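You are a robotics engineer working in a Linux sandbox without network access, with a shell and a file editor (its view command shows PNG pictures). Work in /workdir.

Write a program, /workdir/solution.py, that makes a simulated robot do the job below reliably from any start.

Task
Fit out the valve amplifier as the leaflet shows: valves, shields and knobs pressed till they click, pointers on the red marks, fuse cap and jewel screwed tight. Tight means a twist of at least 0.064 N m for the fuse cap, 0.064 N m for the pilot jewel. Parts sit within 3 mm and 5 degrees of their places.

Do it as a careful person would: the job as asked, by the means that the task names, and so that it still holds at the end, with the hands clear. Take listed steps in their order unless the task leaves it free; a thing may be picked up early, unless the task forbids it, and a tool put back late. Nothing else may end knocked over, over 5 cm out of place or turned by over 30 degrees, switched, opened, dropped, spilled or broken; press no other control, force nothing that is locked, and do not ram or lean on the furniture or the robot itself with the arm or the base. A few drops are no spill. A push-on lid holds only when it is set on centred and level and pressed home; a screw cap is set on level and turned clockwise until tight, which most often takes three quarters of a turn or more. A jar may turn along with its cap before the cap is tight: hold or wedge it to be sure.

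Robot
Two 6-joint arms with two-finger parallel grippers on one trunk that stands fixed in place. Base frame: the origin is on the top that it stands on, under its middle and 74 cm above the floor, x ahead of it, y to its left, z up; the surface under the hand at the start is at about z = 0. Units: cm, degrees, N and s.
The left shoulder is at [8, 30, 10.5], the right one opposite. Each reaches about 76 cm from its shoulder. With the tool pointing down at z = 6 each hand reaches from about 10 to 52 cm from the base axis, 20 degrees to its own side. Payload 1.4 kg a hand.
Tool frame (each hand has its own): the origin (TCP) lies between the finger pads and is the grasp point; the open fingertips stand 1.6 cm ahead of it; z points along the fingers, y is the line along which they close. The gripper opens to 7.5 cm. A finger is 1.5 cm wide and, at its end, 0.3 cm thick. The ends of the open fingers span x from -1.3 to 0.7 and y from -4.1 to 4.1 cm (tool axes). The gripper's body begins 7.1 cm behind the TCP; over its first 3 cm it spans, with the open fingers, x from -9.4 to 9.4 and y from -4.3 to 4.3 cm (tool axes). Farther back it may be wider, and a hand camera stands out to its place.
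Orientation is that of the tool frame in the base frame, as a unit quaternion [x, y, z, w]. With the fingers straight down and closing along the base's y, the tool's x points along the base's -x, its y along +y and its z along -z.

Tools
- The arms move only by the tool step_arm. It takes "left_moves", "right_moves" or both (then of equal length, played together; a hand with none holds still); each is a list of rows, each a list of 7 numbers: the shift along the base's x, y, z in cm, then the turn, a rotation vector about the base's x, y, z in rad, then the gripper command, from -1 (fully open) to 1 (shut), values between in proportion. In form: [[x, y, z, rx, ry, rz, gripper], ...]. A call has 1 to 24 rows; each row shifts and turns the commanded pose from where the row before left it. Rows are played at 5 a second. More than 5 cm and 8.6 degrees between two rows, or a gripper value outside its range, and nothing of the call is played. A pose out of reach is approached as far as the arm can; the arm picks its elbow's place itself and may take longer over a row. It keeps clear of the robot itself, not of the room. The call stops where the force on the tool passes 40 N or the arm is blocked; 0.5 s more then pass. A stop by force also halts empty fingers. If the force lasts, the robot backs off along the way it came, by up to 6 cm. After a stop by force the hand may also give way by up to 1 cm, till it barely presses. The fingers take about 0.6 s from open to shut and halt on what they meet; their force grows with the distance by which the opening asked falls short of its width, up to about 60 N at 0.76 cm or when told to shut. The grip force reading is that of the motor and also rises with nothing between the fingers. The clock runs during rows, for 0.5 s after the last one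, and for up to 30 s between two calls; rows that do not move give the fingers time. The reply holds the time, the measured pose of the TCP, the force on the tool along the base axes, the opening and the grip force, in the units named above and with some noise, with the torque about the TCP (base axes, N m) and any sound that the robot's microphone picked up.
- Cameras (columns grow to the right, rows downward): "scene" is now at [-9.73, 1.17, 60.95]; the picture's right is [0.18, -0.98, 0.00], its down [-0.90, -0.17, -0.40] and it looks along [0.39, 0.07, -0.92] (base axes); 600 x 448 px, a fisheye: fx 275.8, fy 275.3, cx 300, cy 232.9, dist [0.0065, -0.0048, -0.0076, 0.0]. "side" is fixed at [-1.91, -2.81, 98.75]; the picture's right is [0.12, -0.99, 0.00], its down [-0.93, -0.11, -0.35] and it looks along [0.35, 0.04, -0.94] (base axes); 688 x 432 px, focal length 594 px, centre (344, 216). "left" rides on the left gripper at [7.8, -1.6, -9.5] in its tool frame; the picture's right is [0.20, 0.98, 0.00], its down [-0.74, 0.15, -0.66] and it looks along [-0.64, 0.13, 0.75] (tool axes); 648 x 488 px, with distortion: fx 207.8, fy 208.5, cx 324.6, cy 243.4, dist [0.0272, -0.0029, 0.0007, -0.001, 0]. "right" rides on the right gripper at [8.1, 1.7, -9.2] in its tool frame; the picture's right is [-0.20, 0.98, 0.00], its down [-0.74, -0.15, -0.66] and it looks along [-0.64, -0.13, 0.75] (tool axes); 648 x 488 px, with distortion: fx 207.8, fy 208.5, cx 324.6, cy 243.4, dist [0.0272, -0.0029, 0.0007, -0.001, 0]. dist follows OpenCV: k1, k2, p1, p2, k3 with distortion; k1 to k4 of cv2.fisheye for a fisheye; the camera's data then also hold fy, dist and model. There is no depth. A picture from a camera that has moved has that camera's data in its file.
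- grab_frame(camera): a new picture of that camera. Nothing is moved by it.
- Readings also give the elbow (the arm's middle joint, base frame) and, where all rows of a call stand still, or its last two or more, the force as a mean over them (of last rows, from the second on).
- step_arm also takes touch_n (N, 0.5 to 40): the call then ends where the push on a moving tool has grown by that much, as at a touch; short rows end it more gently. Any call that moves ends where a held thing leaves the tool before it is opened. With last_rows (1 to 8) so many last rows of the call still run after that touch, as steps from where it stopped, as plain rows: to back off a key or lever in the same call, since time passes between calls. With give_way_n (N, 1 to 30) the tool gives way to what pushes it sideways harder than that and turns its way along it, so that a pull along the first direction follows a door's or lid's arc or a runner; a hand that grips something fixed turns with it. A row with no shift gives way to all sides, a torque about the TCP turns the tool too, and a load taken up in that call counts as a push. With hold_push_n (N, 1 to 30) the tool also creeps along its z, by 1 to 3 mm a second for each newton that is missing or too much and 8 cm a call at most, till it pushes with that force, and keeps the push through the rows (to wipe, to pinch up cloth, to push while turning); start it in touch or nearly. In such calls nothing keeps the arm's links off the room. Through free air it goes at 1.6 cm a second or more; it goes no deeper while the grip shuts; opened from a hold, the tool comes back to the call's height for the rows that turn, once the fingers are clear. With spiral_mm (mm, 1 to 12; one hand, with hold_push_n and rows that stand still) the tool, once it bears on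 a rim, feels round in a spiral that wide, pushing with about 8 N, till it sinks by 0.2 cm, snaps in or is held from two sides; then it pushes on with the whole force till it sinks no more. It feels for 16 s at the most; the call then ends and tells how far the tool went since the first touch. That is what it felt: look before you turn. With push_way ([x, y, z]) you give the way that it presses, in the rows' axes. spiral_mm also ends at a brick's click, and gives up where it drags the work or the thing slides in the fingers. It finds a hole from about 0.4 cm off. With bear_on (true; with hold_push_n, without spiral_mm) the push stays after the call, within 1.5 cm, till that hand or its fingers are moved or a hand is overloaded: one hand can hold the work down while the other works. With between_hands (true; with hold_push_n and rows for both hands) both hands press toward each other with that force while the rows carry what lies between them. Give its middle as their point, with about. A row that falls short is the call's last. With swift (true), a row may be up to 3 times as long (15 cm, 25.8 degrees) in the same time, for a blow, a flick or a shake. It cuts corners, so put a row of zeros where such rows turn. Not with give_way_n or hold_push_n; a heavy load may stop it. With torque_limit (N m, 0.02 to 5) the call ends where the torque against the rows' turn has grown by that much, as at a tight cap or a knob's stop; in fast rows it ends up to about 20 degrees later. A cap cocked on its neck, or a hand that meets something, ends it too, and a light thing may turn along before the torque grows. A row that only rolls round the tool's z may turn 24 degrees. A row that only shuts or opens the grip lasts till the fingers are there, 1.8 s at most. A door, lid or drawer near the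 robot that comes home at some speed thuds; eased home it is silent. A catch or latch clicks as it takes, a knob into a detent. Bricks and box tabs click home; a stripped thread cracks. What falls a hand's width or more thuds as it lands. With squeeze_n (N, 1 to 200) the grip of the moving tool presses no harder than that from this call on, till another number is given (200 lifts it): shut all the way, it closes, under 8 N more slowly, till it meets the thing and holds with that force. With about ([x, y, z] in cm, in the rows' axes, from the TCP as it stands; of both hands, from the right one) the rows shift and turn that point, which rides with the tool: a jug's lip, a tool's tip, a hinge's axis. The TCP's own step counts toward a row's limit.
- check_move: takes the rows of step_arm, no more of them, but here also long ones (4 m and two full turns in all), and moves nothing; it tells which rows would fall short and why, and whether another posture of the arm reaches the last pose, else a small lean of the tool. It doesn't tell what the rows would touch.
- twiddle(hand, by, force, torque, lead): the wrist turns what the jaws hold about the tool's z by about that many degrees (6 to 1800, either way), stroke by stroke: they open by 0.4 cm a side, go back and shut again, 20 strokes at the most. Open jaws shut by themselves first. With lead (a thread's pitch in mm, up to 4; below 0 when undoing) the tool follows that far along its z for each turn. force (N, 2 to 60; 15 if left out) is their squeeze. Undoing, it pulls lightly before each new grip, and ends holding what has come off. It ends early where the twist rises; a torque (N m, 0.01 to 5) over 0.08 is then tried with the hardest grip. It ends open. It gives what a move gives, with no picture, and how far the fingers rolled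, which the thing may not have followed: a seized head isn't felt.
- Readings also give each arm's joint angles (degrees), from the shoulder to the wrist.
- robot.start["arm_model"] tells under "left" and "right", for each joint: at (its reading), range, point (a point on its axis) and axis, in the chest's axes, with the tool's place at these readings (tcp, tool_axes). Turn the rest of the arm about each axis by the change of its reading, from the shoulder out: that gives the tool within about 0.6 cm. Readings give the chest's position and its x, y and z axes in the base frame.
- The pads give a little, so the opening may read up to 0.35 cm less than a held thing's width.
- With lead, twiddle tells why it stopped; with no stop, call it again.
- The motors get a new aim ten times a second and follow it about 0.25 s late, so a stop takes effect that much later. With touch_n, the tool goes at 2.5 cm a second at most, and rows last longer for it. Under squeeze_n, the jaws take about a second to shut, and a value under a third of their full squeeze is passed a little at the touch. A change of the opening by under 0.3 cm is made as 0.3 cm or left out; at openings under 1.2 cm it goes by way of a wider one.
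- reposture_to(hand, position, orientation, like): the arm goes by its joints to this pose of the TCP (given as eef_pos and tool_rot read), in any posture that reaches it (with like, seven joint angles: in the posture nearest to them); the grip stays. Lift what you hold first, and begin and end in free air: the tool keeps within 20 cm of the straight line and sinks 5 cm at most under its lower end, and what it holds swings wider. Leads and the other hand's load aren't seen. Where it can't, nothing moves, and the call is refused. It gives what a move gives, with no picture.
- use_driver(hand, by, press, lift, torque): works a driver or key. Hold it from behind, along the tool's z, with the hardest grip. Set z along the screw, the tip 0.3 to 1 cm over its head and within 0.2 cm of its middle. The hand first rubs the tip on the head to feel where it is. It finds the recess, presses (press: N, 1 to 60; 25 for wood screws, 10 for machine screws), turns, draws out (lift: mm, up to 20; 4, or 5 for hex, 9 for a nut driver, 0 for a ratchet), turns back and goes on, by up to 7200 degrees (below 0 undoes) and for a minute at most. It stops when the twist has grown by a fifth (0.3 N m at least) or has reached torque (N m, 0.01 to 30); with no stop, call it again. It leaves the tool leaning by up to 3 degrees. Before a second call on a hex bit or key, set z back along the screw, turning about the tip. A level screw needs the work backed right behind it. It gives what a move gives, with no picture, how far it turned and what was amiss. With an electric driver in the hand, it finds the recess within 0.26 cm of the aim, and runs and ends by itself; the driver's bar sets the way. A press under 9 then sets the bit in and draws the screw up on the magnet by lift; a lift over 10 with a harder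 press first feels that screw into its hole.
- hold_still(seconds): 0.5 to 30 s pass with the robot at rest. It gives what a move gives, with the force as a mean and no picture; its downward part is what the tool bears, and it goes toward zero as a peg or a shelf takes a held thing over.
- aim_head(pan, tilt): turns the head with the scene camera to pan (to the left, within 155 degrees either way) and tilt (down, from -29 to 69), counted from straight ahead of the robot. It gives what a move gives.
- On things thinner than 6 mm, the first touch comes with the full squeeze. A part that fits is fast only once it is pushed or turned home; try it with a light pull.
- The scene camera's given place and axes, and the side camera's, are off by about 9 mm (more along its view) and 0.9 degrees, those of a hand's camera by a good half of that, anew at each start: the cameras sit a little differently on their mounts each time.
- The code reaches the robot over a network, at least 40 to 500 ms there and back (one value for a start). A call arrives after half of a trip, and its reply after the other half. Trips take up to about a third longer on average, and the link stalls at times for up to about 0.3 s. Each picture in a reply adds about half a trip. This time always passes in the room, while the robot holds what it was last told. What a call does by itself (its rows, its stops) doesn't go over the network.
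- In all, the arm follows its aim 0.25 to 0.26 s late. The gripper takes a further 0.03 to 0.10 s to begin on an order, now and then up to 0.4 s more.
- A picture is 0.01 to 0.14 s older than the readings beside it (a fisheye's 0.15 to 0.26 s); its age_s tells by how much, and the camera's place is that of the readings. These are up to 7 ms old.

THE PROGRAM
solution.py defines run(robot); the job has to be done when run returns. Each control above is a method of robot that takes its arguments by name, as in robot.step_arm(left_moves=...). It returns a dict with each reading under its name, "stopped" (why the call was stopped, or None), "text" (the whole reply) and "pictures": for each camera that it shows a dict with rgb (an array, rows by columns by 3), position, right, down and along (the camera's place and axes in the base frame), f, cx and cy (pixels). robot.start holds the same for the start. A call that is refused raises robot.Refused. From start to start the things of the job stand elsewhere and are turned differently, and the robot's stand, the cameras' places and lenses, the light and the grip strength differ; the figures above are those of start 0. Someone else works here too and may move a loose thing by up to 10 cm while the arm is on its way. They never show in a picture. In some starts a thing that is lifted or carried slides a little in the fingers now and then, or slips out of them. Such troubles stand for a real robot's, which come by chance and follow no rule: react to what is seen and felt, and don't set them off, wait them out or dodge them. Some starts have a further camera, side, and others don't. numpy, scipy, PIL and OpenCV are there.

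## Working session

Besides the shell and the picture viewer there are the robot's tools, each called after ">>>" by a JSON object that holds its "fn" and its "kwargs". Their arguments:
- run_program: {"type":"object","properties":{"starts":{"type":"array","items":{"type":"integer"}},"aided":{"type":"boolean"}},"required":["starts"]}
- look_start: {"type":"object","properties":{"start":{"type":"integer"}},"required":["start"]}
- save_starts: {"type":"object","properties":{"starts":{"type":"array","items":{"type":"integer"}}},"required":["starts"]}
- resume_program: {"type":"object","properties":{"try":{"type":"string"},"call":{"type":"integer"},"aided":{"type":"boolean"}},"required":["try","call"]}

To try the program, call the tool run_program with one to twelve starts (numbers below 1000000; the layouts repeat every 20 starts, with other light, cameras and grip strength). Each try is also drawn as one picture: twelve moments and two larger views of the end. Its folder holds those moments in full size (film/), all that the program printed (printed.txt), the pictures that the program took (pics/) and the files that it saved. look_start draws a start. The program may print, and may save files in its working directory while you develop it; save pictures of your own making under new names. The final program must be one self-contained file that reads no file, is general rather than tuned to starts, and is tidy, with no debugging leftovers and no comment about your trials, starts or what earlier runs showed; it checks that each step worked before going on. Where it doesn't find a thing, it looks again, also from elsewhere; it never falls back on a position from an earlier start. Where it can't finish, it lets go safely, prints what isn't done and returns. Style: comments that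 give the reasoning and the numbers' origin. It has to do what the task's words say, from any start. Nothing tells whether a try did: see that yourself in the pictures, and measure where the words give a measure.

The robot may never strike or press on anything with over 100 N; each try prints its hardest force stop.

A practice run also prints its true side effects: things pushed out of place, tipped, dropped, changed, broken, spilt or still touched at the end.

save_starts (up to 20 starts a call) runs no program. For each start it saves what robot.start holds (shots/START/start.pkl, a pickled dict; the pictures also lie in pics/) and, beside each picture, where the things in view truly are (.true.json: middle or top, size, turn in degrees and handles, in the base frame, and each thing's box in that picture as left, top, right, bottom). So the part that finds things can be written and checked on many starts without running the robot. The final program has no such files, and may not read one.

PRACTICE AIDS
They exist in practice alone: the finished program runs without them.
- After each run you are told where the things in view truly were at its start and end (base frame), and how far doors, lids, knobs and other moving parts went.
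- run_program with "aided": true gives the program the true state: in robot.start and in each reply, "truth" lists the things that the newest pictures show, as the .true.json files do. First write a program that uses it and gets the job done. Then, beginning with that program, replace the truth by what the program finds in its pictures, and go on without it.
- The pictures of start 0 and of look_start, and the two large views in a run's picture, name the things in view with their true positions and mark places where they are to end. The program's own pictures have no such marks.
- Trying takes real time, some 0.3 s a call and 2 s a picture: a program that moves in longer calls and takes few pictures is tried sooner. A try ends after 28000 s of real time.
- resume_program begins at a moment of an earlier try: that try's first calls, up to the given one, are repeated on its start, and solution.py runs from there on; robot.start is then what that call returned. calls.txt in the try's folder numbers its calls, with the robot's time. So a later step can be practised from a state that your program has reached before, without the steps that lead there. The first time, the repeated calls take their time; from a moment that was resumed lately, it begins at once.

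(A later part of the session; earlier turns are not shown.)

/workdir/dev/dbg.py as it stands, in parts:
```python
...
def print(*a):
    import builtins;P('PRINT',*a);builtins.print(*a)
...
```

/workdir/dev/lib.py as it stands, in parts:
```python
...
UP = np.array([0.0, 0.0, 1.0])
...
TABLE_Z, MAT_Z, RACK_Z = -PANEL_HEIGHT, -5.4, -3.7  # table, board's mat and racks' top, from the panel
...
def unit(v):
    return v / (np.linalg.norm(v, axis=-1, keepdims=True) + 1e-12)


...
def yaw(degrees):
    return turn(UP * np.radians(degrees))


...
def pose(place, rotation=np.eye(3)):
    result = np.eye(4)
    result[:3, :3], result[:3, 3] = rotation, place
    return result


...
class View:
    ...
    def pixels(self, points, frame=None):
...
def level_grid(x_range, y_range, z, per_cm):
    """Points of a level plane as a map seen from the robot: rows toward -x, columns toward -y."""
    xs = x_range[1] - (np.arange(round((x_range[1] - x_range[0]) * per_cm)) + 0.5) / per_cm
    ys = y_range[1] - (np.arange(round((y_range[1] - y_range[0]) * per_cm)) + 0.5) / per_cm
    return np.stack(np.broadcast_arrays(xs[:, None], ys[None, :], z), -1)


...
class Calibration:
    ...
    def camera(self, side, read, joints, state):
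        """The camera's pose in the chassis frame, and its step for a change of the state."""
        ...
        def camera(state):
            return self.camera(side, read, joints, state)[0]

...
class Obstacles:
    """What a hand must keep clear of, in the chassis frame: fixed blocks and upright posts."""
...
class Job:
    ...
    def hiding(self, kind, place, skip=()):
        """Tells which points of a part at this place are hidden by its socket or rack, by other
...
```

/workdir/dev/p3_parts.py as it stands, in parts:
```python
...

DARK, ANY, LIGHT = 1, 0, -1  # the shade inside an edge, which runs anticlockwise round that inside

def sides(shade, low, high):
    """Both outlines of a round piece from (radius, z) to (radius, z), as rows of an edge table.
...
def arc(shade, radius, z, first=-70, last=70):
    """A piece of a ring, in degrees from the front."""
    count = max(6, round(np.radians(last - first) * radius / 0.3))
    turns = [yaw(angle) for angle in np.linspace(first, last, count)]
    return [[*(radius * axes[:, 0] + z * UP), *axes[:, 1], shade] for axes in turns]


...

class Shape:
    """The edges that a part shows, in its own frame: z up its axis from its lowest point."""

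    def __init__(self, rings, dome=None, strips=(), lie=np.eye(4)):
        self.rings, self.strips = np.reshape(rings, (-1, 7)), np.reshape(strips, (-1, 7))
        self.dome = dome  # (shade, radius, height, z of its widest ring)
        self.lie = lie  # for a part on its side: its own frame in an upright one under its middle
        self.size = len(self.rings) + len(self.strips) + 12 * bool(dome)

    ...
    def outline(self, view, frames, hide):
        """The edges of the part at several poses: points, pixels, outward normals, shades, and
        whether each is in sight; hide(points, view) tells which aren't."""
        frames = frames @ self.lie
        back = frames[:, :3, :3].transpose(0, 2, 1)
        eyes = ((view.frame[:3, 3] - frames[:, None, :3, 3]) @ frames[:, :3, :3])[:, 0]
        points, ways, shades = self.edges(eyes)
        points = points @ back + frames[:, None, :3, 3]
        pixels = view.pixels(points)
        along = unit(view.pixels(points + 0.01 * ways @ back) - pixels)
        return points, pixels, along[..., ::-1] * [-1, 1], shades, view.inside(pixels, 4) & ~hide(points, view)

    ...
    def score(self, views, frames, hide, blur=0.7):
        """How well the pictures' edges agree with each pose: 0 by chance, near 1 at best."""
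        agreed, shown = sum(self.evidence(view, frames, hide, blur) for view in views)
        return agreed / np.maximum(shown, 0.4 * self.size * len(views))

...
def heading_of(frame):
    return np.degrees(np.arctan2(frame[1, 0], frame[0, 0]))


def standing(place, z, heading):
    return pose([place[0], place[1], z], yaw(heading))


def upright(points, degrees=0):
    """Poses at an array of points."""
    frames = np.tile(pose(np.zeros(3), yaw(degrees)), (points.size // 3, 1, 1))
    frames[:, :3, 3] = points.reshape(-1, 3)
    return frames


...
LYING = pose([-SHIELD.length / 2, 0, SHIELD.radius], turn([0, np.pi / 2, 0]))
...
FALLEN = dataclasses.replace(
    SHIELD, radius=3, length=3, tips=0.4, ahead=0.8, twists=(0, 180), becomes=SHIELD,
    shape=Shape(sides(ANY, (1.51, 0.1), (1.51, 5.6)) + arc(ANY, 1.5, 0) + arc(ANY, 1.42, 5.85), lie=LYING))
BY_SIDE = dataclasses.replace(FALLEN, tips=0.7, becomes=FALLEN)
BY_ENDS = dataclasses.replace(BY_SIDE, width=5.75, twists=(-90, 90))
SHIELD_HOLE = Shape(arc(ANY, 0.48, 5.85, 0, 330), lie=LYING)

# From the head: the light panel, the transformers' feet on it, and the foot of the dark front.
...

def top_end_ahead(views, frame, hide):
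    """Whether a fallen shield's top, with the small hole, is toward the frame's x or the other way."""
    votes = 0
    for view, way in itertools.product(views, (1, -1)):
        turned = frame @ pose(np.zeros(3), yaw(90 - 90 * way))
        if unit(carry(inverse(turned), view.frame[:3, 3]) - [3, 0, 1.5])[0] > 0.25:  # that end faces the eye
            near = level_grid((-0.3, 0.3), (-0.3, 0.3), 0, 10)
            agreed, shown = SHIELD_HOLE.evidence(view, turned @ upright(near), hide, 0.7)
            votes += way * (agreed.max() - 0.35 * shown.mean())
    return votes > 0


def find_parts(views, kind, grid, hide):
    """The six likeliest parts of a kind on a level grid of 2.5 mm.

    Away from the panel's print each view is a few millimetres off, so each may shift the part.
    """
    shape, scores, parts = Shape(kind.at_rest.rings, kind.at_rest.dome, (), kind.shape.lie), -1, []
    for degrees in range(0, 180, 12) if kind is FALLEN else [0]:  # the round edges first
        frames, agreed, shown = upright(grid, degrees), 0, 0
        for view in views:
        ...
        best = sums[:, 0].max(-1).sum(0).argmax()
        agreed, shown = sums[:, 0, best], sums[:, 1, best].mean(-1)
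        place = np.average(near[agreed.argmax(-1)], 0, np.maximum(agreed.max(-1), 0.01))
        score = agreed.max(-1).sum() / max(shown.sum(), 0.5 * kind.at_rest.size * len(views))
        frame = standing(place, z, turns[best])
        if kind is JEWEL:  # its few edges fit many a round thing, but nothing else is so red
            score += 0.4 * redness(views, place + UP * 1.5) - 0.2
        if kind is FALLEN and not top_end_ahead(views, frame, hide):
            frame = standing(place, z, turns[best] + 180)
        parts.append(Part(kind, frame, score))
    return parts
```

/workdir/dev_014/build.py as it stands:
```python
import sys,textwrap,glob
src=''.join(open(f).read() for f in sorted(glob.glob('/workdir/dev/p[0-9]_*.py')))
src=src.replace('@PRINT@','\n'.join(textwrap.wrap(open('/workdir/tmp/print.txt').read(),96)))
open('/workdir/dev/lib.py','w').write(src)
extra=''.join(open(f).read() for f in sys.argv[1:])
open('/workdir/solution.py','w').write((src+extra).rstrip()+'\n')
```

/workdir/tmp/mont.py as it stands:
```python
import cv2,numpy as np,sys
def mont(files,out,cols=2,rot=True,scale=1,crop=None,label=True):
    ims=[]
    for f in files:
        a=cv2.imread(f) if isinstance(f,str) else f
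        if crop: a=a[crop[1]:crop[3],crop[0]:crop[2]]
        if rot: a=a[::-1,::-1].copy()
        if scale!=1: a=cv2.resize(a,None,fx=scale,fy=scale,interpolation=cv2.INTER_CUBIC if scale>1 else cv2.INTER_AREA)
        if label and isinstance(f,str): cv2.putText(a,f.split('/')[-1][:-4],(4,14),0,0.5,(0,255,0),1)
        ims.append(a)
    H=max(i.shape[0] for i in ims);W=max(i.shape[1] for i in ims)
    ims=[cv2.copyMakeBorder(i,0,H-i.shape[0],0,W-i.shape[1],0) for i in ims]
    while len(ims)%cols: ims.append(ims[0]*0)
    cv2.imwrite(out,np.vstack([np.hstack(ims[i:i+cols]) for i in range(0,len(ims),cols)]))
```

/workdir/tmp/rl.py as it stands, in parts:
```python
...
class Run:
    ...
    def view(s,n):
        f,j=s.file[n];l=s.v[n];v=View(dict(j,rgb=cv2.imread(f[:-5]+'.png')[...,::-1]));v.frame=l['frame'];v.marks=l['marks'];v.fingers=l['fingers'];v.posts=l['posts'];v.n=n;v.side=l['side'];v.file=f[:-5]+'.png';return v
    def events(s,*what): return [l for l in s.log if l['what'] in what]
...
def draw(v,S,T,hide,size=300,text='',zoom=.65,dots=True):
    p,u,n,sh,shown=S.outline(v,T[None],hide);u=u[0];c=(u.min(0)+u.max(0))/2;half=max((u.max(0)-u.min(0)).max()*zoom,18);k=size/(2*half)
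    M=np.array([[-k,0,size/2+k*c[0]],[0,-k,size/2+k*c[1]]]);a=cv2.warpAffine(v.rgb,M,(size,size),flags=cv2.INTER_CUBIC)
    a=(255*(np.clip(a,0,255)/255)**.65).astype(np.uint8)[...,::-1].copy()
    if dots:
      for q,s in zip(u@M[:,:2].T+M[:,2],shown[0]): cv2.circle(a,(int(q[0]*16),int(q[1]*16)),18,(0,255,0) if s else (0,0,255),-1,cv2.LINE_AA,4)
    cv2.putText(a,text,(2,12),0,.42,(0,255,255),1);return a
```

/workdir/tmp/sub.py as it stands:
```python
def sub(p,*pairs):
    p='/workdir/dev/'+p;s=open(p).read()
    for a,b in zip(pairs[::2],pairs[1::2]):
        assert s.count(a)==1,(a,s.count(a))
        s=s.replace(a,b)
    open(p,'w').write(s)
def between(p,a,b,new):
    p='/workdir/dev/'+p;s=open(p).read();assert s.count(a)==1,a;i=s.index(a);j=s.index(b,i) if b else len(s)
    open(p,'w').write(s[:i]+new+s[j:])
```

>>> {"fn": "run_program", "kwargs": {"starts": [0,3,5,9,14,17], "aided": true}}

```text
start 0: the program ran to its end; ended at 132 s after 67 calls; force stops 0; side effects: none; picture: runs/016_start0/film.png
truly, at the start (base frame, cm): amplifier chassis middle [33.3, 2.1, 6.4], turned -91.0 degrees; mains fuse middle [35.8, 33.1, 2.7], turned -91.0 degrees; rectifier valve middle [35.7, 26.6, 5.6], turned -91.0 degrees; power valve middle [42.3, 33.0, 6.3], turned -91.0 degrees; power valve middle [42.2, 26.5, 6.3], turned -91.0 degrees; preamp valve middle [41.9, -21.5, 3.8], turned -91.0 degrees; preamp valve middle [41.8, -26.5, 3.8], turned -91.0 degrees; preamp valve middle [41.7, -31.5, 3.8], turned -91.0 degrees; valve shield middle [34.4, -19.4, 4.0], turned -91.0 degrees; valve shield middle [34.3, -25.6, 4.0], turned -91.0 degrees; valve shield middle [34.2, -31.8, 4.0], turned -91.0 degrees; fuse cap middle [28.1,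 32.2, 2.5], turned -91.0 degrees; pilot jewel middle [28.0, 25.7, 2.1], turned -91.0 degrees; pointer knob middle [27.4, -18.8, 2.2], turned -56.0 degrees; pointer knob middle [27.3, -25.3, 2.2], turned -141.0 degrees; pointer knob middle [27.3, -31.3, 2.2], turned -76.0 degrees
truly, at the end (base frame, cm): amplifier chassis middle [33.3, 2.1, 6.4], turned -91.0 degrees; mains fuse middle [35.8, 33.1, 2.7], turned -91.0 degrees; rectifier valve middle [35.7, 26.6, 5.6], turned -91.0 degrees; power valve middle [42.3, 33.0, 6.3], turned -91.0 degrees; power valve middle [42.2, 26.5, 6.3], turned -91.0 degrees; preamp valve middle [41.9, -21.5, 3.8], turned -91.0 degrees; preamp valve middle [41.8, -26.5, 3.8], turned -91.0 degrees; preamp valve middle [41.7, -31.5, 3.8], turned -91.0 degrees; valve shield middle [39.0, -17.7, 2.6], turned -47.0 degrees; valve shield middle [29.9, -22.7, 2.6], turned 89.0 degrees; valve shield middle [30.5, -29.3, 2.6], turned -134.0 degrees; fuse cap middle [28.1, 32.2, 2.5], turned -91.0 degrees; pilot jewel middle [28.0, 25.7, 2.1], turned -91.0 degrees; pointer knob middle [27.4, -18.8, 2.2], turned -56.0 degrees; pointer knob middle [27.3, -25.3, 2.2], turned -141.0 degrees; pointer knob middle [27.2, -31.4, 2.2], turned -78.0 degrees
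All parts are fitted.

start 3: the program ran to its end; ended at 126 s after 67 calls; force stops 0; side effects: none; picture: runs/016_start3/film.png
truly, at the start (base frame, cm): amplifier chassis middle [32.5, 2.0, 6.4], turned -90.0 degrees; mains fuse middle [34.5, 33.0, 2.7], turned -90.0 degrees; rectifier valve middle [34.5, 26.5, 5.6], turned -90.0 degrees; power valve middle [41.0, 33.0, 6.3], turned -90.0 degrees; power valve middle [41.0, 26.5, 6.3], turned -90.0 degrees; preamp valve middle [41.5, -21.5, 3.8], turned -90.0 degrees; preamp valve middle [41.5, -26.5, 3.8], turned -90.0 degrees; preamp valve middle [41.5, -31.5, 3.8], turned -90.0 degrees; valve shield middle [34.0, -19.5, 4.0], turned -90.0 degrees; valve shield middle [34.0, -25.7, 4.0], turned -90.0 degrees; valve shield middle [34.0, -31.9, 4.0], turned -90.0 degrees; fuse cap middle [26.8, 32.0, 2.5], turned -90.0 degrees; pilot jewel middle [26.8, 25.5, 2.1], turned -90.0 degrees; pointer knob middle [27.0, -19.1, 2.2], turned -55.0 degrees; pointer knob middle [26.9, -25.6, 2.2], turned -140.0 degrees; pointer knob middle [27.0, -31.5, 2.2], turned -75.0 degrees
truly, at the end (base frame, cm): amplifier chassis middle [32.5, 2.0, 6.4], turned -90.0 degrees; mains fuse middle [34.5, 33.0, 2.7], turned -90.0 degrees; rectifier valve middle [34.5, 26.5, 5.6], turned -90.0 degrees; power valve middle [41.0, 33.0, 6.3], turned -90.0 degrees; power valve middle [41.0, 26.5, 6.3], turned -90.0 degrees; preamp valve middle [41.5, -21.5, 3.8], turned -90.0 degrees; preamp valve middle [41.5, -26.5, 3.8], turned -90.0 degrees; preamp valve middle [41.5, -31.5, 3.8], turned -90.0 degrees; valve shield middle [30.9, -22.6, 2.6], turned -44.0 degrees; valve shield middle [36.4, -22.3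, 2.6], turned -38.0 degrees; valve shield middle [30.9, -28.6, 2.6], turned -149.0 degrees; fuse cap middle [26.8, 32.0, 2.5], turned -90.0 degrees; pilot jewel middle [26.8, 25.5, 2.1], turned -90.0 degrees; pointer knob middle [27.0, -19.1, 2.2], turned -55.0 degrees; pointer knob middle [26.9, -25.6, 2.2], turned -140.0 degrees; pointer knob middle [27.0, -31.5, 2.2], turned -75.0 degrees
All parts are fitted.

start 5: the program ran to its end; ended at 128 s after 67 calls; force stops 0; side effects: va shield2 on the floor; picture: runs/016_start5/film.png
truly, at the start (base frame, cm): amplifier chassis middle [27.5, -2.6, 6.4], turned -91.0 degrees; mains fuse middle [30.2, 28.3, 2.7], turned -91.0 degrees; rectifier valve middle [30.1, 21.8, 5.6], turned -91.0 degrees; power valve middle [36.7, 28.1, 6.3], turned -91.0 degrees; power valve middle [36.6, 21.6, 6.3], turned -91.0 degrees; preamp valve middle [35.9, -26.4, 3.8], turned -91.0 degrees; preamp valve middle [35.8, -31.4, 3.8], turned -91.0 degrees; preamp valve middle [35.6, -36.4, 3.8], turned -91.0 degrees; valve shield middle [28.4, -24.2, 4.0], turned -91.0 degrees; valve shield middle [28.3, -30.4, 4.0], turned -91.0 degrees; valve shield middle [28.1, -36.6, 4.0], turned -91.0 degrees; fuse cap middle [22.5, 27.5, 2.5], turned -91.0 degrees; pilot jewel middle [22.3, 21.0, 2.1], turned -91.0 degrees; pointer knob middle [21.4, -23.6, 2.2], turned -56.0 degrees; pointer knob middle [21.2, -30.1, 2.2], turned -141.0 degrees; pointer knob middle [21.2, -36.0, 2.2], turned -76.0 degrees
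truly, at the end (base frame, cm): amplifier chassis middle [27.5, -2.6, 6.4], turned -91.0 degrees; mains fuse middle [30.2, 28.3, 2.7], turned -91.0 degrees; rectifier valve middle [30.1, 21.8, 5.6], turned -91.0 degrees; power valve middle [36.7, 28.1, 6.3], turned -91.0 degrees; power valve middle [36.6, 21.6, 6.3], turned -91.0 degrees; preamp valve middle [35.9, -26.4, 3.8], turned -91.0 degrees; preamp valve middle [35.8, -31.4, 3.8], turned -91.0 degrees; preamp valve middle [35.6, -36.4, 3.8], turned -91.0 degrees; valve shield middle [25.1, -21.3, 2.6], turned -120.0 degrees; valve shield middle [30.9, -26.8, 2.6], turned -32.0 degrees; valve shield middle [40.0, -70.7, -72.5], turned -2.0 degrees; fuse cap middle [22.5, 27.5, 2.5], turned -91.0 degrees; pilot jewel middle [22.3, 21.0, 2.1], turned -91.0 degrees; pointer knob middle [21.4, -23.6, 2.2], turned -56.0 degrees; pointer knob middle [21.2, -30.1, 2.2], turned -141.0 degrees; pointer knob middle [21.2, -36.0, 2.2], turned -77.0 degrees
All parts are fitted.

start 9: the program ran to its end; ended at 128 s after 67 calls; force stops 0; side effects: none; picture: runs/016_start9/film.png
truly, at the start (base frame, cm): amplifier chassis middle [32.5, 7.0, 6.4], turned -90.0 degrees; mains fuse middle [34.5, 38.0, 2.7], turned -90.0 degrees; rectifier valve middle [34.5, 31.5, 5.6], turned -90.0 degrees; power valve middle [41.0, 38.0, 6.3], turned -90.0 degrees; power valve middle [41.0, 31.5, 6.3], turned -90.0 degrees; preamp valve middle [41.5, -16.5, 3.8], turned -90.0 degrees; preamp valve middle [41.5, -21.5, 3.8], turned -90.0 degrees; preamp valve middle [41.5, -26.5, 3.8], turned -90.0 degrees; valve shield middle [34.0, -14.5, 4.0], turned -90.0 degrees; valve shield middle [34.0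, -20.7, 4.0], turned -90.0 degrees; valve shield middle [34.0, -26.9, 4.0], turned -90.0 degrees; fuse cap middle [26.8, 37.0, 2.5], turned -90.0 degrees; pilot jewel middle [26.8, 30.5, 2.1], turned -90.0 degrees; pointer knob middle [27.0, -14.1, 2.2], turned -55.0 degrees; pointer knob middle [26.9, -20.6, 2.2], turned -140.0 degrees; pointer knob middle [27.0, -26.5, 2.2], turned -75.0 degrees
truly, at the end (base frame, cm): amplifier chassis middle [32.5, 7.0, 6.4], turned -90.0 degrees; mains fuse middle [34.5, 38.0, 2.7], turned -90.0 degrees; rectifier valve middle [34.5, 31.5, 5.6], turned -90.0 degrees; power valve middle [41.0, 38.0, 6.3], turned -90.0 degrees; power valve middle [41.0, 31.5, 6.3], turned -90.0 degrees; preamp valve middle [41.5, -16.5, 3.8], turned -90.0 degrees; preamp valve middle [41.5, -21.5, 3.8], turned -90.0 degrees; preamp valve middle [41.5, -26.5, 3.8], turned -90.0 degrees; valve shield middle [35.1, -12.2, 4.0], turned -65.0 degrees; valve shield middle [35.1, -24.9, 2.6], turned -165.0 degrees; valve shield middle [46.6, -9.9, -67.9], turned -1.0 degrees; fuse cap middle [26.8, 37.0, 2.5], turned -90.0 degrees; pilot jewel middle [26.8, 30.5, 2.1], turned -90.0 degrees; pointer knob middle [27.0, -14.1, 2.2], turned -55.0 degrees; pointer knob middle [26.9, -20.6, 2.2], turned -140.0 degrees; pointer knob middle [27.0, -26.5, 2.2], turned -75.0 degrees
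All parts are fitted.

start 14: the program ran to its end; ended at 136 s after 67 calls; force stops 0; side effects: none; picture: runs/016_start14/film.png
truly, at the start (base frame, cm): amplifier chassis middle [32.6, 2.5, 6.4], turned -90.0 degrees; mains fuse middle [34.8, 33.4, 2.7], turned -90.0 degrees; rectifier valve middle [34.7, 26.9, 5.6], turned -90.0 degrees; power valve middle [41.3, 33.4, 6.3], turned -90.0 degrees; power valve middle [41.2, 26.9, 6.3], turned -90.0 degrees; preamp valve middle [41.5, -21.1, 3.8], turned -90.0 degrees; preamp valve middle [41.4, -26.1, 3.8], turned -90.0 degrees; preamp valve middle [41.4, -31.1, 3.8], turned -90.0 degrees; valve shield middle [34.0, -19.0, 4.0], turned -90.0 degrees; valve shield middle [34.0, -25.2, 4.0], turned -90.0 degrees; valve shield middle [33.9, -31.4, 4.0], turned -90.0 degrees; fuse cap middle [27.1, 32.5, 2.5], turned -90.0 degrees; pilot jewel middle [27.0, 26.0, 2.1], turned -90.0 degrees; pointer knob middle [27.0, -18.6, 2.2], turned -55.0 degrees; pointer knob middle [26.9, -25.1, 2.2], turned -140.0 degrees; pointer knob middle [26.9, -31.0, 2.2], turned -75.0 degrees
truly, at the end (base frame, cm): amplifier chassis middle [32.6, 2.5, 6.4], turned -90.0 degrees; mains fuse middle [34.8, 33.4, 2.7], turned -90.0 degrees; rectifier valve middle [34.7, 26.9, 5.6], turned -90.0 degrees; power valve middle [41.3, 33.4, 6.3], turned -90.0 degrees; power valve middle [41.2, 26.9, 6.3], turned -90.0 degrees; preamp valve middle [41.5, -21.1, 3.8], turned -90.0 degrees; preamp valve middle [41.4, -26.1, 3.8], turned -90.0 degrees; preamp valve middle [41.5, -31.2, 3.8], turned -89.0 degrees; valve shield middle [30.5, -16.4, 2.6], turned -126.0 degrees; valve shield middle [36.6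, -21.3, 3.5], turned 126.0 degrees; valve shield middle [36.7, -27.5, 3.5], turned 121.0 degrees; fuse cap middle [27.1, 32.5, 2.5], turned -90.0 degrees; pilot jewel middle [27.0, 26.0, 2.1], turned -90.0 degrees; pointer knob middle [27.0, -18.6, 2.2], turned -56.0 degrees; pointer knob middle [26.9, -25.1, 2.2], turned -140.0 degrees; pointer knob middle [26.9, -31.0, 2.2], turned -75.0 degrees
All parts are fitted.

start 17: the program ran to its end; ended at 142 s after 67 calls; force stops 0; side effects: va shield2 on the floor; picture: runs/016_start17/film.png
truly, at the start (base frame, cm): amplifier chassis middle [32.6, 1.8, 6.4], turned -90.0 degrees; mains fuse middle [34.7, 32.8, 2.7], turned -90.0 degrees; rectifier valve middle [34.6, 26.3, 5.6], turned -90.0 degrees; power valve middle [41.2, 32.8, 6.3], turned -90.0 degrees; power valve middle [41.1, 26.3, 6.3], turned -90.0 degrees; preamp valve middle [41.6, -21.7, 3.8], turned -90.0 degrees; preamp valve middle [41.6, -26.7, 3.8], turned -90.0 degrees; preamp valve middle [41.6, -31.7, 3.8], turned -90.0 degrees; valve shield middle [34.1, -19.7, 4.0], turned -90.0 degrees; valve shield middle [34.1, -25.9, 4.0], turned -90.0 degrees; valve shield middle [34.1, -32.1, 4.0], turned -90.0 degrees; fuse cap middle [27.0, 31.8, 2.5], turned -90.0 degrees; pilot jewel middle [26.9, 25.3, 2.1], turned -90.0 degrees; pointer knob middle [27.1, -19.3, 2.2], turned -55.0 degrees; pointer knob middle [27.0, -25.8, 2.2], turned -140.0 degrees; pointer knob middle [27.1, -31.7, 2.2], turned -75.0 degrees
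truly, at the end (base frame, cm): amplifier chassis middle [32.6, 1.8, 6.4], turned -90.0 degrees; mains fuse middle [34.7, 32.8, 2.7], turned -90.0 degrees; rectifier valve middle [34.6, 26.3, 5.6], turned -90.0 degrees; power valve middle [41.2, 32.8, 6.3], turned -90.0 degrees; power valve middle [41.1, 26.3, 6.3], turned -90.0 degrees; preamp valve middle [41.6, -21.7, 3.8], turned -90.0 degrees; preamp valve middle [41.6, -26.7, 3.8], turned -90.0 degrees; preamp valve middle [41.6, -31.7, 3.8], turned -90.0 degrees; valve shield middle [35.2, -24.0, 2.6], turned -165.0 degrees; valve shield middle [35.2, -30.2, 2.6], turned -165.0 degrees; valve shield middle [0.6, -8.1, -71.1], turned -64.0 degrees; fuse cap middle [27.0, 31.8, 2.5], turned -90.0 degrees; pilot jewel middle [26.9, 25.3, 2.1], turned -90.0 degrees; pointer knob middle [27.1, -19.3, 2.2], turned -55.0 degrees; pointer knob middle [27.0, -25.8, 2.2], turned -140.0 degrees; pointer knob middle [27.1, -31.7, 2.2], turned -75.0 degrees
All parts are fitted.
```

```bash
cd /workdir/tmp && cat > q26.py <<'EOF'
from rl import *
ims=[]
for s in (0,3,14,17):
    r=Run('016_start%d'%s);ns=r.events('wide')[0]['views']
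    for n in (ns[0],ns[2],ns[3]):
        v=r.view(n);c=np.array([0,-26,-4.]);u=v.pixels(c);k=400/(2*11*208/np.linalg.norm(v.frame[:3,3]-c));M=np.array([[-k,0,200+k*u[0]],[0,-k,130+k*u[1]]])
        a=cv2.warpAffine(v.rgb,M,(400,260),flags=cv2.INTER_CUBIC).clip(0,255).astype(np.uint8)[...,::-1].copy();ims.append(a)
    print(s,[r.v[n]['marks'] for n in ns],{tuple((t[1]+UP*2.925).round(1).tolist()):(round(t[2]),t[3]) for n in ns for t in r.v[n]['truth'] if t[0]=='valve shield'})
cv2.imwrite('a.png',np.vstack([np.hstack(ims[i:i+3]) for i in range(0,12,3)]))
EOF
python3 q26.py
```

```text
0 [0, 10, 12, 0, 0] {(6.0, -19.7, -3.9): (44, 90), (-3.0, -24.9, -3.9): (180, 90), (-2.3, -31.4, -3.9): (-43, 90)}
3 [0, 6, 10, 0, 0] {(-1.6, -24.6, -3.9): (46, 90), (3.9, -24.3, -3.9): (52, 90), (-1.6, -30.6, -3.9): (-59, 90)}
14 [0, 7, 12, 0, 0] {(-2.0, -18.9, -3.9): (-36, 90), (4.1, -23.8, -3.0): (-144, 70), (4.3, -30.0, -3.0): (-149, 70)}
17 [0, 5, 4, 0, 0] {(2.6, -25.8, -3.9): (-75, 90), (2.6, -32.0, -3.9): (-75, 90), (-32.0, -9.9, -77.6): (26, 0)}
```

View /workdir/tmp/a.png

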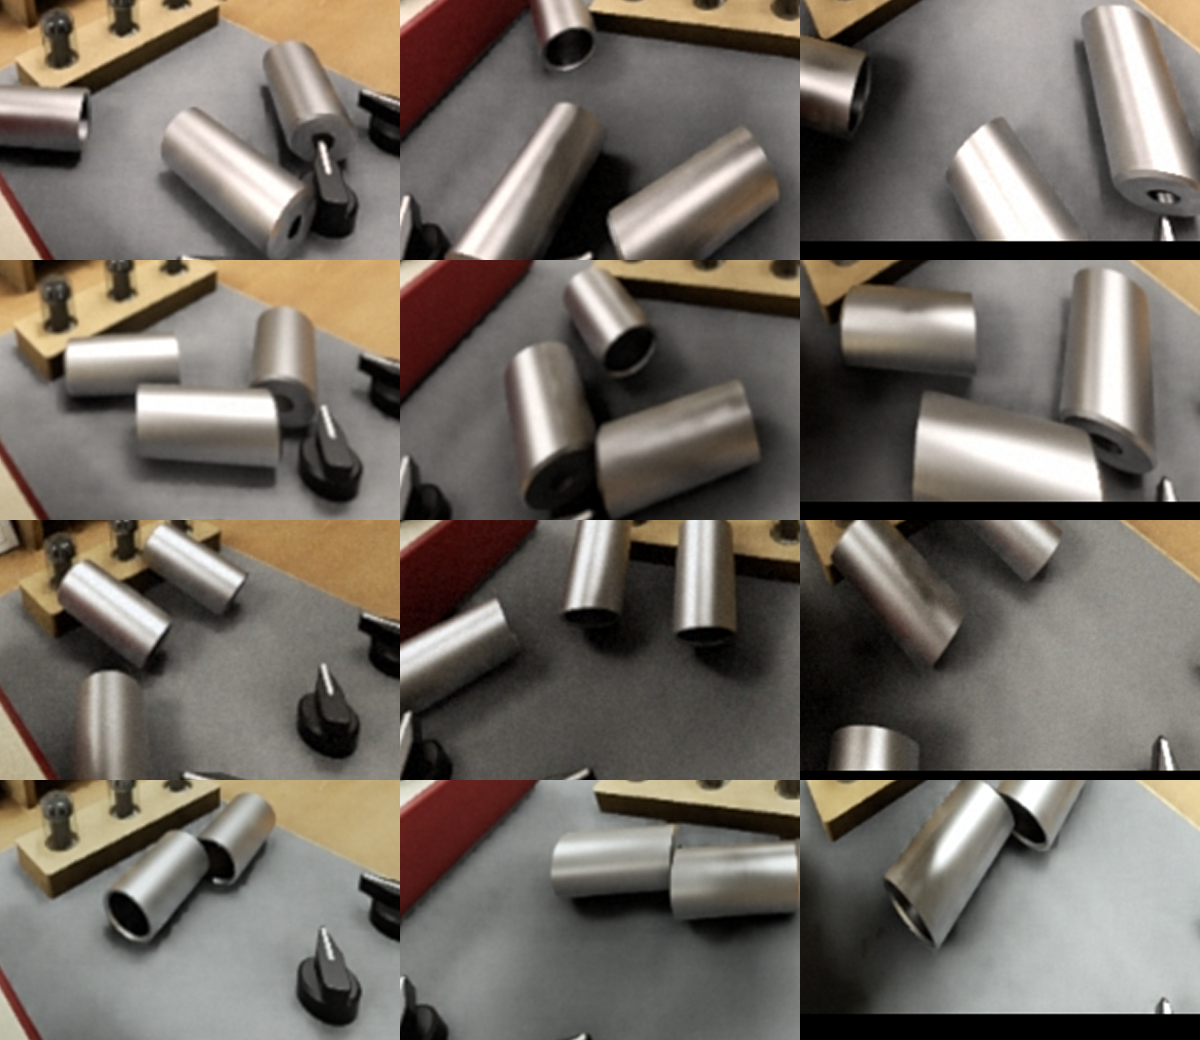

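```bash
cd /workdir/tmp && python3 - <<'EOF'
from sub import *
p='p3_parts.py'
sub(p,'strips=(), lie=np.eye(4)):','strips=(), lie=None):',
'''        self.lie = lie  # for a part on its side: its own frame in an upright one under its middle
''','''        self.lie = lie  # for a part on its side: its own frame in an upright one under its middle
''',
'''        frames = frames @ self.lie
''','''        if self.lie is not None:  # the end toward the eye counts as its top
            frames = frames @ np.where(facing(frames, view)[:, None, None] > 0, self.lie, HALF_TURN @ self.lie)
''',
'''class Shape:''','''def facing(frames, view):
    """The cosine of the angle from each frame's x to the camera."""
    return (unit(view.frame[:3, 3] - frames[..., :3, 3]) * frames[..., :3, 0]).sum(-1)


class Shape:''',
'''    shape=Shape(sides(ANY, (1.51, 0.1), (1.51, 5.6)) + arc(ANY, 1.5, 0) + arc(ANY, 1.42, 5.85), lie=LYING))''',
'''    shape=Shape(sides(ANY, (1.51, 0.1), (1.51, 5.6)) + 2 * arc(ANY, 1.5, 0) + arc(ANY, 1.47, 5.83, 0, 345), lie=LYING))''',
'''SHIELD_HOLE = Shape(arc(ANY, 0.48, 5.85, 0, 330), lie=LYING)
''','''CLOSED_END, OPEN_END = (Shape(arc(DARK, radius, 5.85, 0, 340), lie=LYING) for radius in (0.48, 1.3))
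''')
between(p,'def top_end_ahead','def find_parts','''def top_end_ahead(views, frame, hide):
    """Whether a fallen shield's closed end is toward the frame's x; views that face an end tell."""
    votes, near = 0, frame @ upright(level_grid((-0.4, 0.4), (-0.4, 0.4), 0, 10))
    for view in views:
        closed, hollow = (shape.score([view], near, hide).max() for shape in (CLOSED_END, OPEN_END))
        votes += (closed - hollow) * facing(frame, view) ** 3
    return votes > 0


''')
sub(p,"frame = standing(place, z, turns[best] + 180)","frame = frame @ HALF_TURN")
sub(p,'''DARK, ANY, LIGHT = 1, 0, -1''','''HALF_TURN = pose(np.zeros(3), yaw(180))
DARK, ANY, LIGHT = 1, 0, -1''')
EOF
cd .. && python3 dev/build.py dev/dbg.py && cd tmp && cat > q27.py <<'EOF'
from rl import *
import time
for s in sys.argv[1:]:
    r=Run('016_start'+s) if s!='30' else Run('014_start30');ns=r.events('wide')[0]['views'] if s!='30' else [399,401,403,405,407]
    T={tuple((t[1]+UP*2.925).round(1).tolist()):(round(t[2]),t[3]) for n in ns for t in r.v[n]['truth'] if t[0]=='valve shield'}
    vs=[r.view(n) for n in ns];sg=1 if vs[0].side=='left' else -1
    job=Job.__new__(Job);job.obstacles=Obstacles()
    for z in (MAT_Z,TABLE_Z):
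        t=time.time();grid=level_grid((-17,17),sorted([17*sg,45*sg]),z,4);o=[]
        for p in find_parts(vs,FALLEN,grid,job.hiding(FALLEN,grid[0,0])):
            c=min(T,key=lambda c:np.linalg.norm(p.frame[:2,3]-c[:2]));e=p.frame[:2,3]-c[:2]
            o.append('%.2f %s %s'%(p.score,p.frame[:2,3].round(1),'TRUE%d err %s %d'%(T[c][1],e.round(1),heading_of(p.frame)) if np.linalg.norm(e)<1 else ''))
        print(s,z,'%.0fs'%(time.time()-t),' | '.join(o),flush=True)
EOF
(python3 q27.py 0 3 5 30 > a.txt & python3 q27.py 9 14 17 > b.txt; wait); cat a.txt b.txt
```

```text
0 -5.4 37s 0.57 [ -2.8 -25. ] TRUE90 err [ 0.2 -0.1] 180 | 0.64 [ -2.1 -31.6] TRUE90 err [ 0.2 -0.2] 136 | 0.57 [  6.1 -19.9] TRUE90 err [ 0.1 -0.2] 44 | 0.36 [  9.5 -21.3]  | 0.32 [ -4.4 -31.9]  | 0.35 [ 10.9 -32.3] 
0 -6.52 37s 0.51 [  6.8 -19.6] TRUE90 err [0.8 0.1] 44 | 0.40 [ -1.5 -32.1]  | 0.40 [ -2.3 -25. ] TRUE90 err [ 0.7 -0.1] -172 | 0.36 [ 10.6 -18.6]  | 0.35 [ -4.3 -33.1]  | 0.32 [ -1.7 -20.5] 
3 -5.4 38s 0.59 [ -1.5 -30.6] TRUE90 err [ 0.1 -0. ] 119 | 0.60 [ -1.5 -24.5] TRUE90 err [0.1 0.1] 48 | 0.59 [  3.8 -24.3] TRUE90 err [-0.1  0. ] 52 | 0.32 [  9.2 -18.4]  | 0.35 [ 12.  -31.9]  | 0.31 [ -4.3 -33.1] 
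3 -6.52 39s 0.44 [ -1.3 -24. ] TRUE90 err [0.3 0.6] 48 | 0.38 [ 10.4 -18.4]  | 0.43 [  4.5 -24. ] TRUE90 err [0.6 0.3] 52 | 0.38 [ -0.9 -30.9] TRUE90 err [ 0.7 -0.3] 124 | 0.33 [ -5.1 -33.5]  | 0.34 [ -7.6 -30.4] 
5 -5.4 41s 0.63 [  3.9 -24.1] TRUE90 err [-0.1  0. ] 59 | 0.61 [ -1.9 -18.7] TRUE90 err [0.  0.1] 148 | 0.33 [  9.  -18.3]  | 0.31 [ 10.6 -32.4]  | 0.31 [ 12.4 -32. ]  | 0.33 [ 10.7 -26.9] 
5 -6.52 39s 0.49 [  4.6 -23.9] TRUE90 err [0.6 0.2] 59 | 0.35 [ 10.5 -18.5]  | 0.38 [ -1.5 -18.4] TRUE90 err [0.4 0.4] 148 | 0.38 [ 10.6 -32.9]  | 0.35 [ -7.7 -27.8]  | 0.33 [ 10.4 -24.2] 
30 -5.4 38s 0.37 [-7.9 30.4]  | 0.33 [ 8.9 18.5]  | 0.33 [ 6.8 23.4]  | 0.34 [10.2 18.5]  | 0.31 [ 6.8 32.1]  | 0.33 [-8.1 24.3] 
30 -6.52 40s 0.39 [10.1 18.7]  | 0.37 [-7.7 29.8]  | 0.34 [-7.9 23.8]  | 0.31 [10.4 30.7]  | 0.31 [ 8.1 32.9]  | 0.30 [-13.7  33.3] 
9 -5.4 37s 0.64 [  2.6 -31.9] TRUE90 err [ 0. -0.] -76 | 0.41 [  1.7 -31.9] TRUE90 err [-0.9 -0. ] -87 | 0.39 [ 16.8 -44.6]  | 0.34 [  9.2 -18.6]  | 0.31 [  4.4 -31.8]  | 0.35 [  9.4 -32.7] 
9 -6.52 37s 0.48 [  3.  -32.3] TRUE90 err [ 0.4 -0.4] -76 | 0.40 [ 10.1 -18.4]  | 0.35 [ -7.6 -28. ]  | 0.32 [  5.9 -32.8]  | 0.35 [ 10.6 -33. ]  | 0.33 [ 10.5 -24.3] 
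14 -5.4 38s 0.54 [ -2. -19.] TRUE90 err [ 0.  -0.1] 144 | 0.42 [  4.2 -25.5]  | 0.34 [  4.9 -27.4]  | 0.34 [  9.2 -17.9]  | 0.33 [  2.9 -27.2]  | 0.36 [ 12.1 -17. ] 
14 -6.52 40s 0.40 [  5.  -25.5]  | 0.38 [ 10.2 -18.5]  | 0.33 [  4.3 -29.4] TRUE70 err [-0.   0.6] -160 | 0.35 [ 12.1 -31. ]  | 0.37 [ -1.5 -18.6] TRUE90 err [0.5 0.3] -36 | 0.37 [ -7.8 -28. ] 
17 -5.4 40s 0.61 [  2.7 -25.7] TRUE90 err [0.1 0.1] -76 | 0.60 [  2.6 -31.9] TRUE90 err [-0.   0.1] -76 | 0.40 [  1.7 -26. ] TRUE90 err [-0.9 -0.2] -80 | 0.38 [  9.4 -32.5]  | 0.38 [  3.5 -32. ] TRUE90 err [0.9 0. ] 96 | 0.33 [ 10.9 -25.3] 
17 -6.52 40s 0.47 [  3.2 -32.5] TRUE90 err [ 0.6 -0.5] -76 | 0.35 [ 10.4 -18.4]  | 0.45 [  3.1 -25.9] TRUE90 err [ 0.5 -0.1] 99 | 0.37 [ 10.6 -32.8]  | 0.34 [ 12.6 -35.3]  | 0.36 [ -7.6 -28.3] 
```

```bash
cd /workdir/tmp; cat > q28.py <<'EOF'
from rl import *
C={0:[(-3,-24.9,180),(-2.3,-31.4,137),(6,-19.7,44)],3:[(-1.6,-30.6,121),(-1.6,-24.6,-134),(3.9,-24.3,52)],5:[(3.9,-24.1,59),(-1.9,-18.7,148)],9:[(2.6,-31.9,-75)],14:[(-2,-18.9,144)],17:[(2.6,-25.8,-75),(2.6,-32,-75)]}
ims=[]
for s,cs in C.items():
    r=Run('016_start%d'%s);vs=[r.view(n) for n in r.events('wide')[0]['views']];job=Job.__new__(Job);job.obstacles=Obstacles();hide=job.hiding(FALLEN,np.array([0,30,0]))
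    for x,y,a in cs:
        f=standing((x,y),MAT_Z,a);near=f@upright(level_grid((-.4,.4),(-.4,.4),0,10));o=[]
        for v in vs:
            c=facing(f,v)
            if abs(c)>.3: o.append('%+.2f:%.2f/%.2f'%(c,*(sh.score([v],near,hide).max() for sh in(CLOSED_END,OPEN_END))))
        print(s,(x,y),top_end_ahead(vs,f,hide),*o)
        v=max(vs,key=lambda v:abs(facing(f,v)));ims.append(draw(v,OPEN_END,f,hide,150,'%+.2f'%facing(f,v),1.,False))
cv2.imwrite('a.png',np.vstack([np.hstack(ims[:6]),np.hstack(ims[6:])]))
EOF
python3 q28.py
```

```text
0 (-3, -24.9) True +0.38:0.74/0.25 +0.42:0.93/0.23 +0.31:0.78/0.13 +0.35:0.63/0.28
0 (-2.3, -31.4) True +0.71:0.49/0.15 +0.49:0.67/0.40 +0.40:0.46/0.28 +0.33:0.09/0.21
0 (6, -19.7) True -0.30:0.27/0.34 -0.60:0.39/0.81 -0.77:-0.04/0.89 -0.33:0.48/0.35 -0.65:0.36/0.93
3 (-1.6, -30.6) True +0.75:0.62/0.22 +0.43:0.58/0.46 +0.46:0.92/0.47
3 (-1.6, -24.6) False +0.35:0.32/0.27 +0.61:0.28/0.55 +0.43:0.72/0.41
3 (3.9, -24.3) True -0.42:0.34/0.52 -0.69:0.22/0.82 -0.50:0.52/0.74
5 (3.9, -24.1) True -0.37:0.18/0.44 -0.68:0.16/0.91 -0.48:0.44/0.77
5 (-1.9, -18.7) True +0.52:0.78/0.25
9 (2.6, -31.9) True -0.75:0.15/0.71 -0.42:0.56/0.78 -0.55:0.34/0.83
14 (-2, -18.9) True +0.55:0.25/0.11
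17 (2.6, -25.8) True -0.60:0.30/0.92 +0.30:0.01/0.06 -0.31:0.27/0.51
17 (2.6, -32) True -0.73:0.17/0.48 -0.38:0.56/0.75 -0.53:0.41/0.54
```

View /workdir/tmp/a.png

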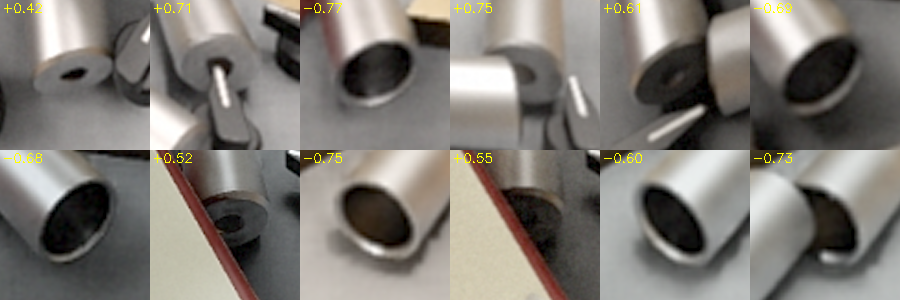

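```bash
cd /workdir/tmp && python3 - <<'EOF'
from sub import *
sub('p3_parts.py','''CLOSED_END, OPEN_END = (Shape(arc(DARK, radius, 5.85, 0, 340), lie=LYING) for radius in (0.48, 1.3))
''','''CLOSED_END = Shape(arc(DARK, 0.48, 5.85, 0, 330), lie=LYING)  # the small hole
OPEN_END = Shape(arc(DARK, 1.3, 5.85, 95, 265) + arc(LIGHT, 1.53, 5.85, 95, 265), lie=LYING)  # the lit rim
''')
EOF
cd .. && python3 dev/build.py dev/dbg.py && cd tmp && python3 q28.py
```

```text
0 (-3, -24.9) True +0.38:0.74/0.29 +0.42:0.92/0.19 +0.31:0.76/0.18 +0.35:0.64/0.28
0 (-2.3, -31.4) True +0.71:0.53/-0.05 +0.49:0.67/0.11 +0.40:0.50/0.32 +0.33:0.06/0.06
0 (6, -19.7) True -0.30:0.27/0.28 -0.60:0.39/0.39 -0.77:0.03/0.38 -0.33:0.44/0.25 -0.65:0.34/0.55
3 (-1.6, -30.6) True +0.75:0.59/-0.01 +0.43:0.54/0.02 +0.46:0.91/0.17
3 (-1.6, -24.6) True +0.35:0.29/0.00 +0.61:0.25/0.17 +0.43:0.68/0.12
3 (3.9, -24.3) True -0.42:0.32/0.23 -0.69:0.26/0.55 -0.50:0.49/0.38
5 (3.9, -24.1) True -0.37:0.12/0.22 -0.68:0.17/0.54 -0.48:0.45/0.37
5 (-1.9, -18.7) True +0.52:0.79/0.05
9 (2.6, -31.9) True -0.75:0.17/0.49 -0.42:0.56/0.34 -0.55:0.33/0.49
14 (-2, -18.9) True +0.55:0.25/-0.09
17 (2.6, -25.8) True -0.60:0.33/0.56 +0.30:0.06/-0.15 -0.31:0.25/0.32
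17 (2.6, -32) False -0.73:0.15/0.04 -0.38:0.55/0.17 -0.53:0.38/0.22
```

```bash
cd /workdir/tmp && python3 - <<'EOF'
from sub import *
sub('p3_parts.py','arc(DARK, 1.3, 5.85, 95, 265) + arc(LIGHT','arc(DARK, 1.3, 5.85, 40, 320) + arc(LIGHT',
'''        closed, hollow = (shape.score([view], near, hide).max() for shape in (CLOSED_END, OPEN_END))
        votes += (closed - hollow) * facing(frame, view) ** 3
''','''        closed, hollow = (shape.score([view], near, hide).max() for shape in (CLOSED_END, OPEN_END))
        cosine = facing(frame, view)
        votes += (closed - hollow - 0.1) * np.sign(cosine) * max(abs(cosine) - 0.25, 0)  # a small ring fits by chance
''')
EOF
cd .. && python3 dev/build.py dev/dbg.py && cd tmp && python3 q28.py
```

```text
0 (-3, -24.9) True +0.38:0.74/0.24 +0.42:0.92/0.12 +0.31:0.76/0.15 +0.35:0.64/0.22
0 (-2.3, -31.4) True +0.71:0.53/-0.07 +0.49:0.67/0.16 +0.40:0.50/0.26 +0.33:0.06/0.12
0 (6, -19.7) True -0.30:0.27/0.21 -0.60:0.39/0.49 -0.77:0.03/0.50 -0.33:0.44/0.25 -0.65:0.34/0.62
3 (-1.6, -30.6) True +0.75:0.59/0.08 +0.43:0.54/0.18 +0.46:0.91/0.20
3 (-1.6, -24.6) True +0.35:0.29/0.04 +0.61:0.25/0.23 +0.43:0.68/0.18
3 (3.9, -24.3) True -0.42:0.32/0.24 -0.69:0.26/0.61 -0.50:0.49/0.51
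5 (3.9, -24.1) True -0.37:0.12/0.28 -0.68:0.17/0.62 -0.48:0.45/0.50
5 (-1.9, -18.7) True +0.52:0.79/0.08
9 (2.6, -31.9) True -0.75:0.17/0.60 -0.42:0.56/0.45 -0.55:0.33/0.59
14 (-2, -18.9) True +0.55:0.25/-0.07
17 (2.6, -25.8) True -0.60:0.33/0.64 +0.30:0.06/-0.04 -0.31:0.25/0.43
17 (2.6, -32) True -0.73:0.15/0.13 -0.38:0.55/0.28 -0.53:0.38/0.29
```

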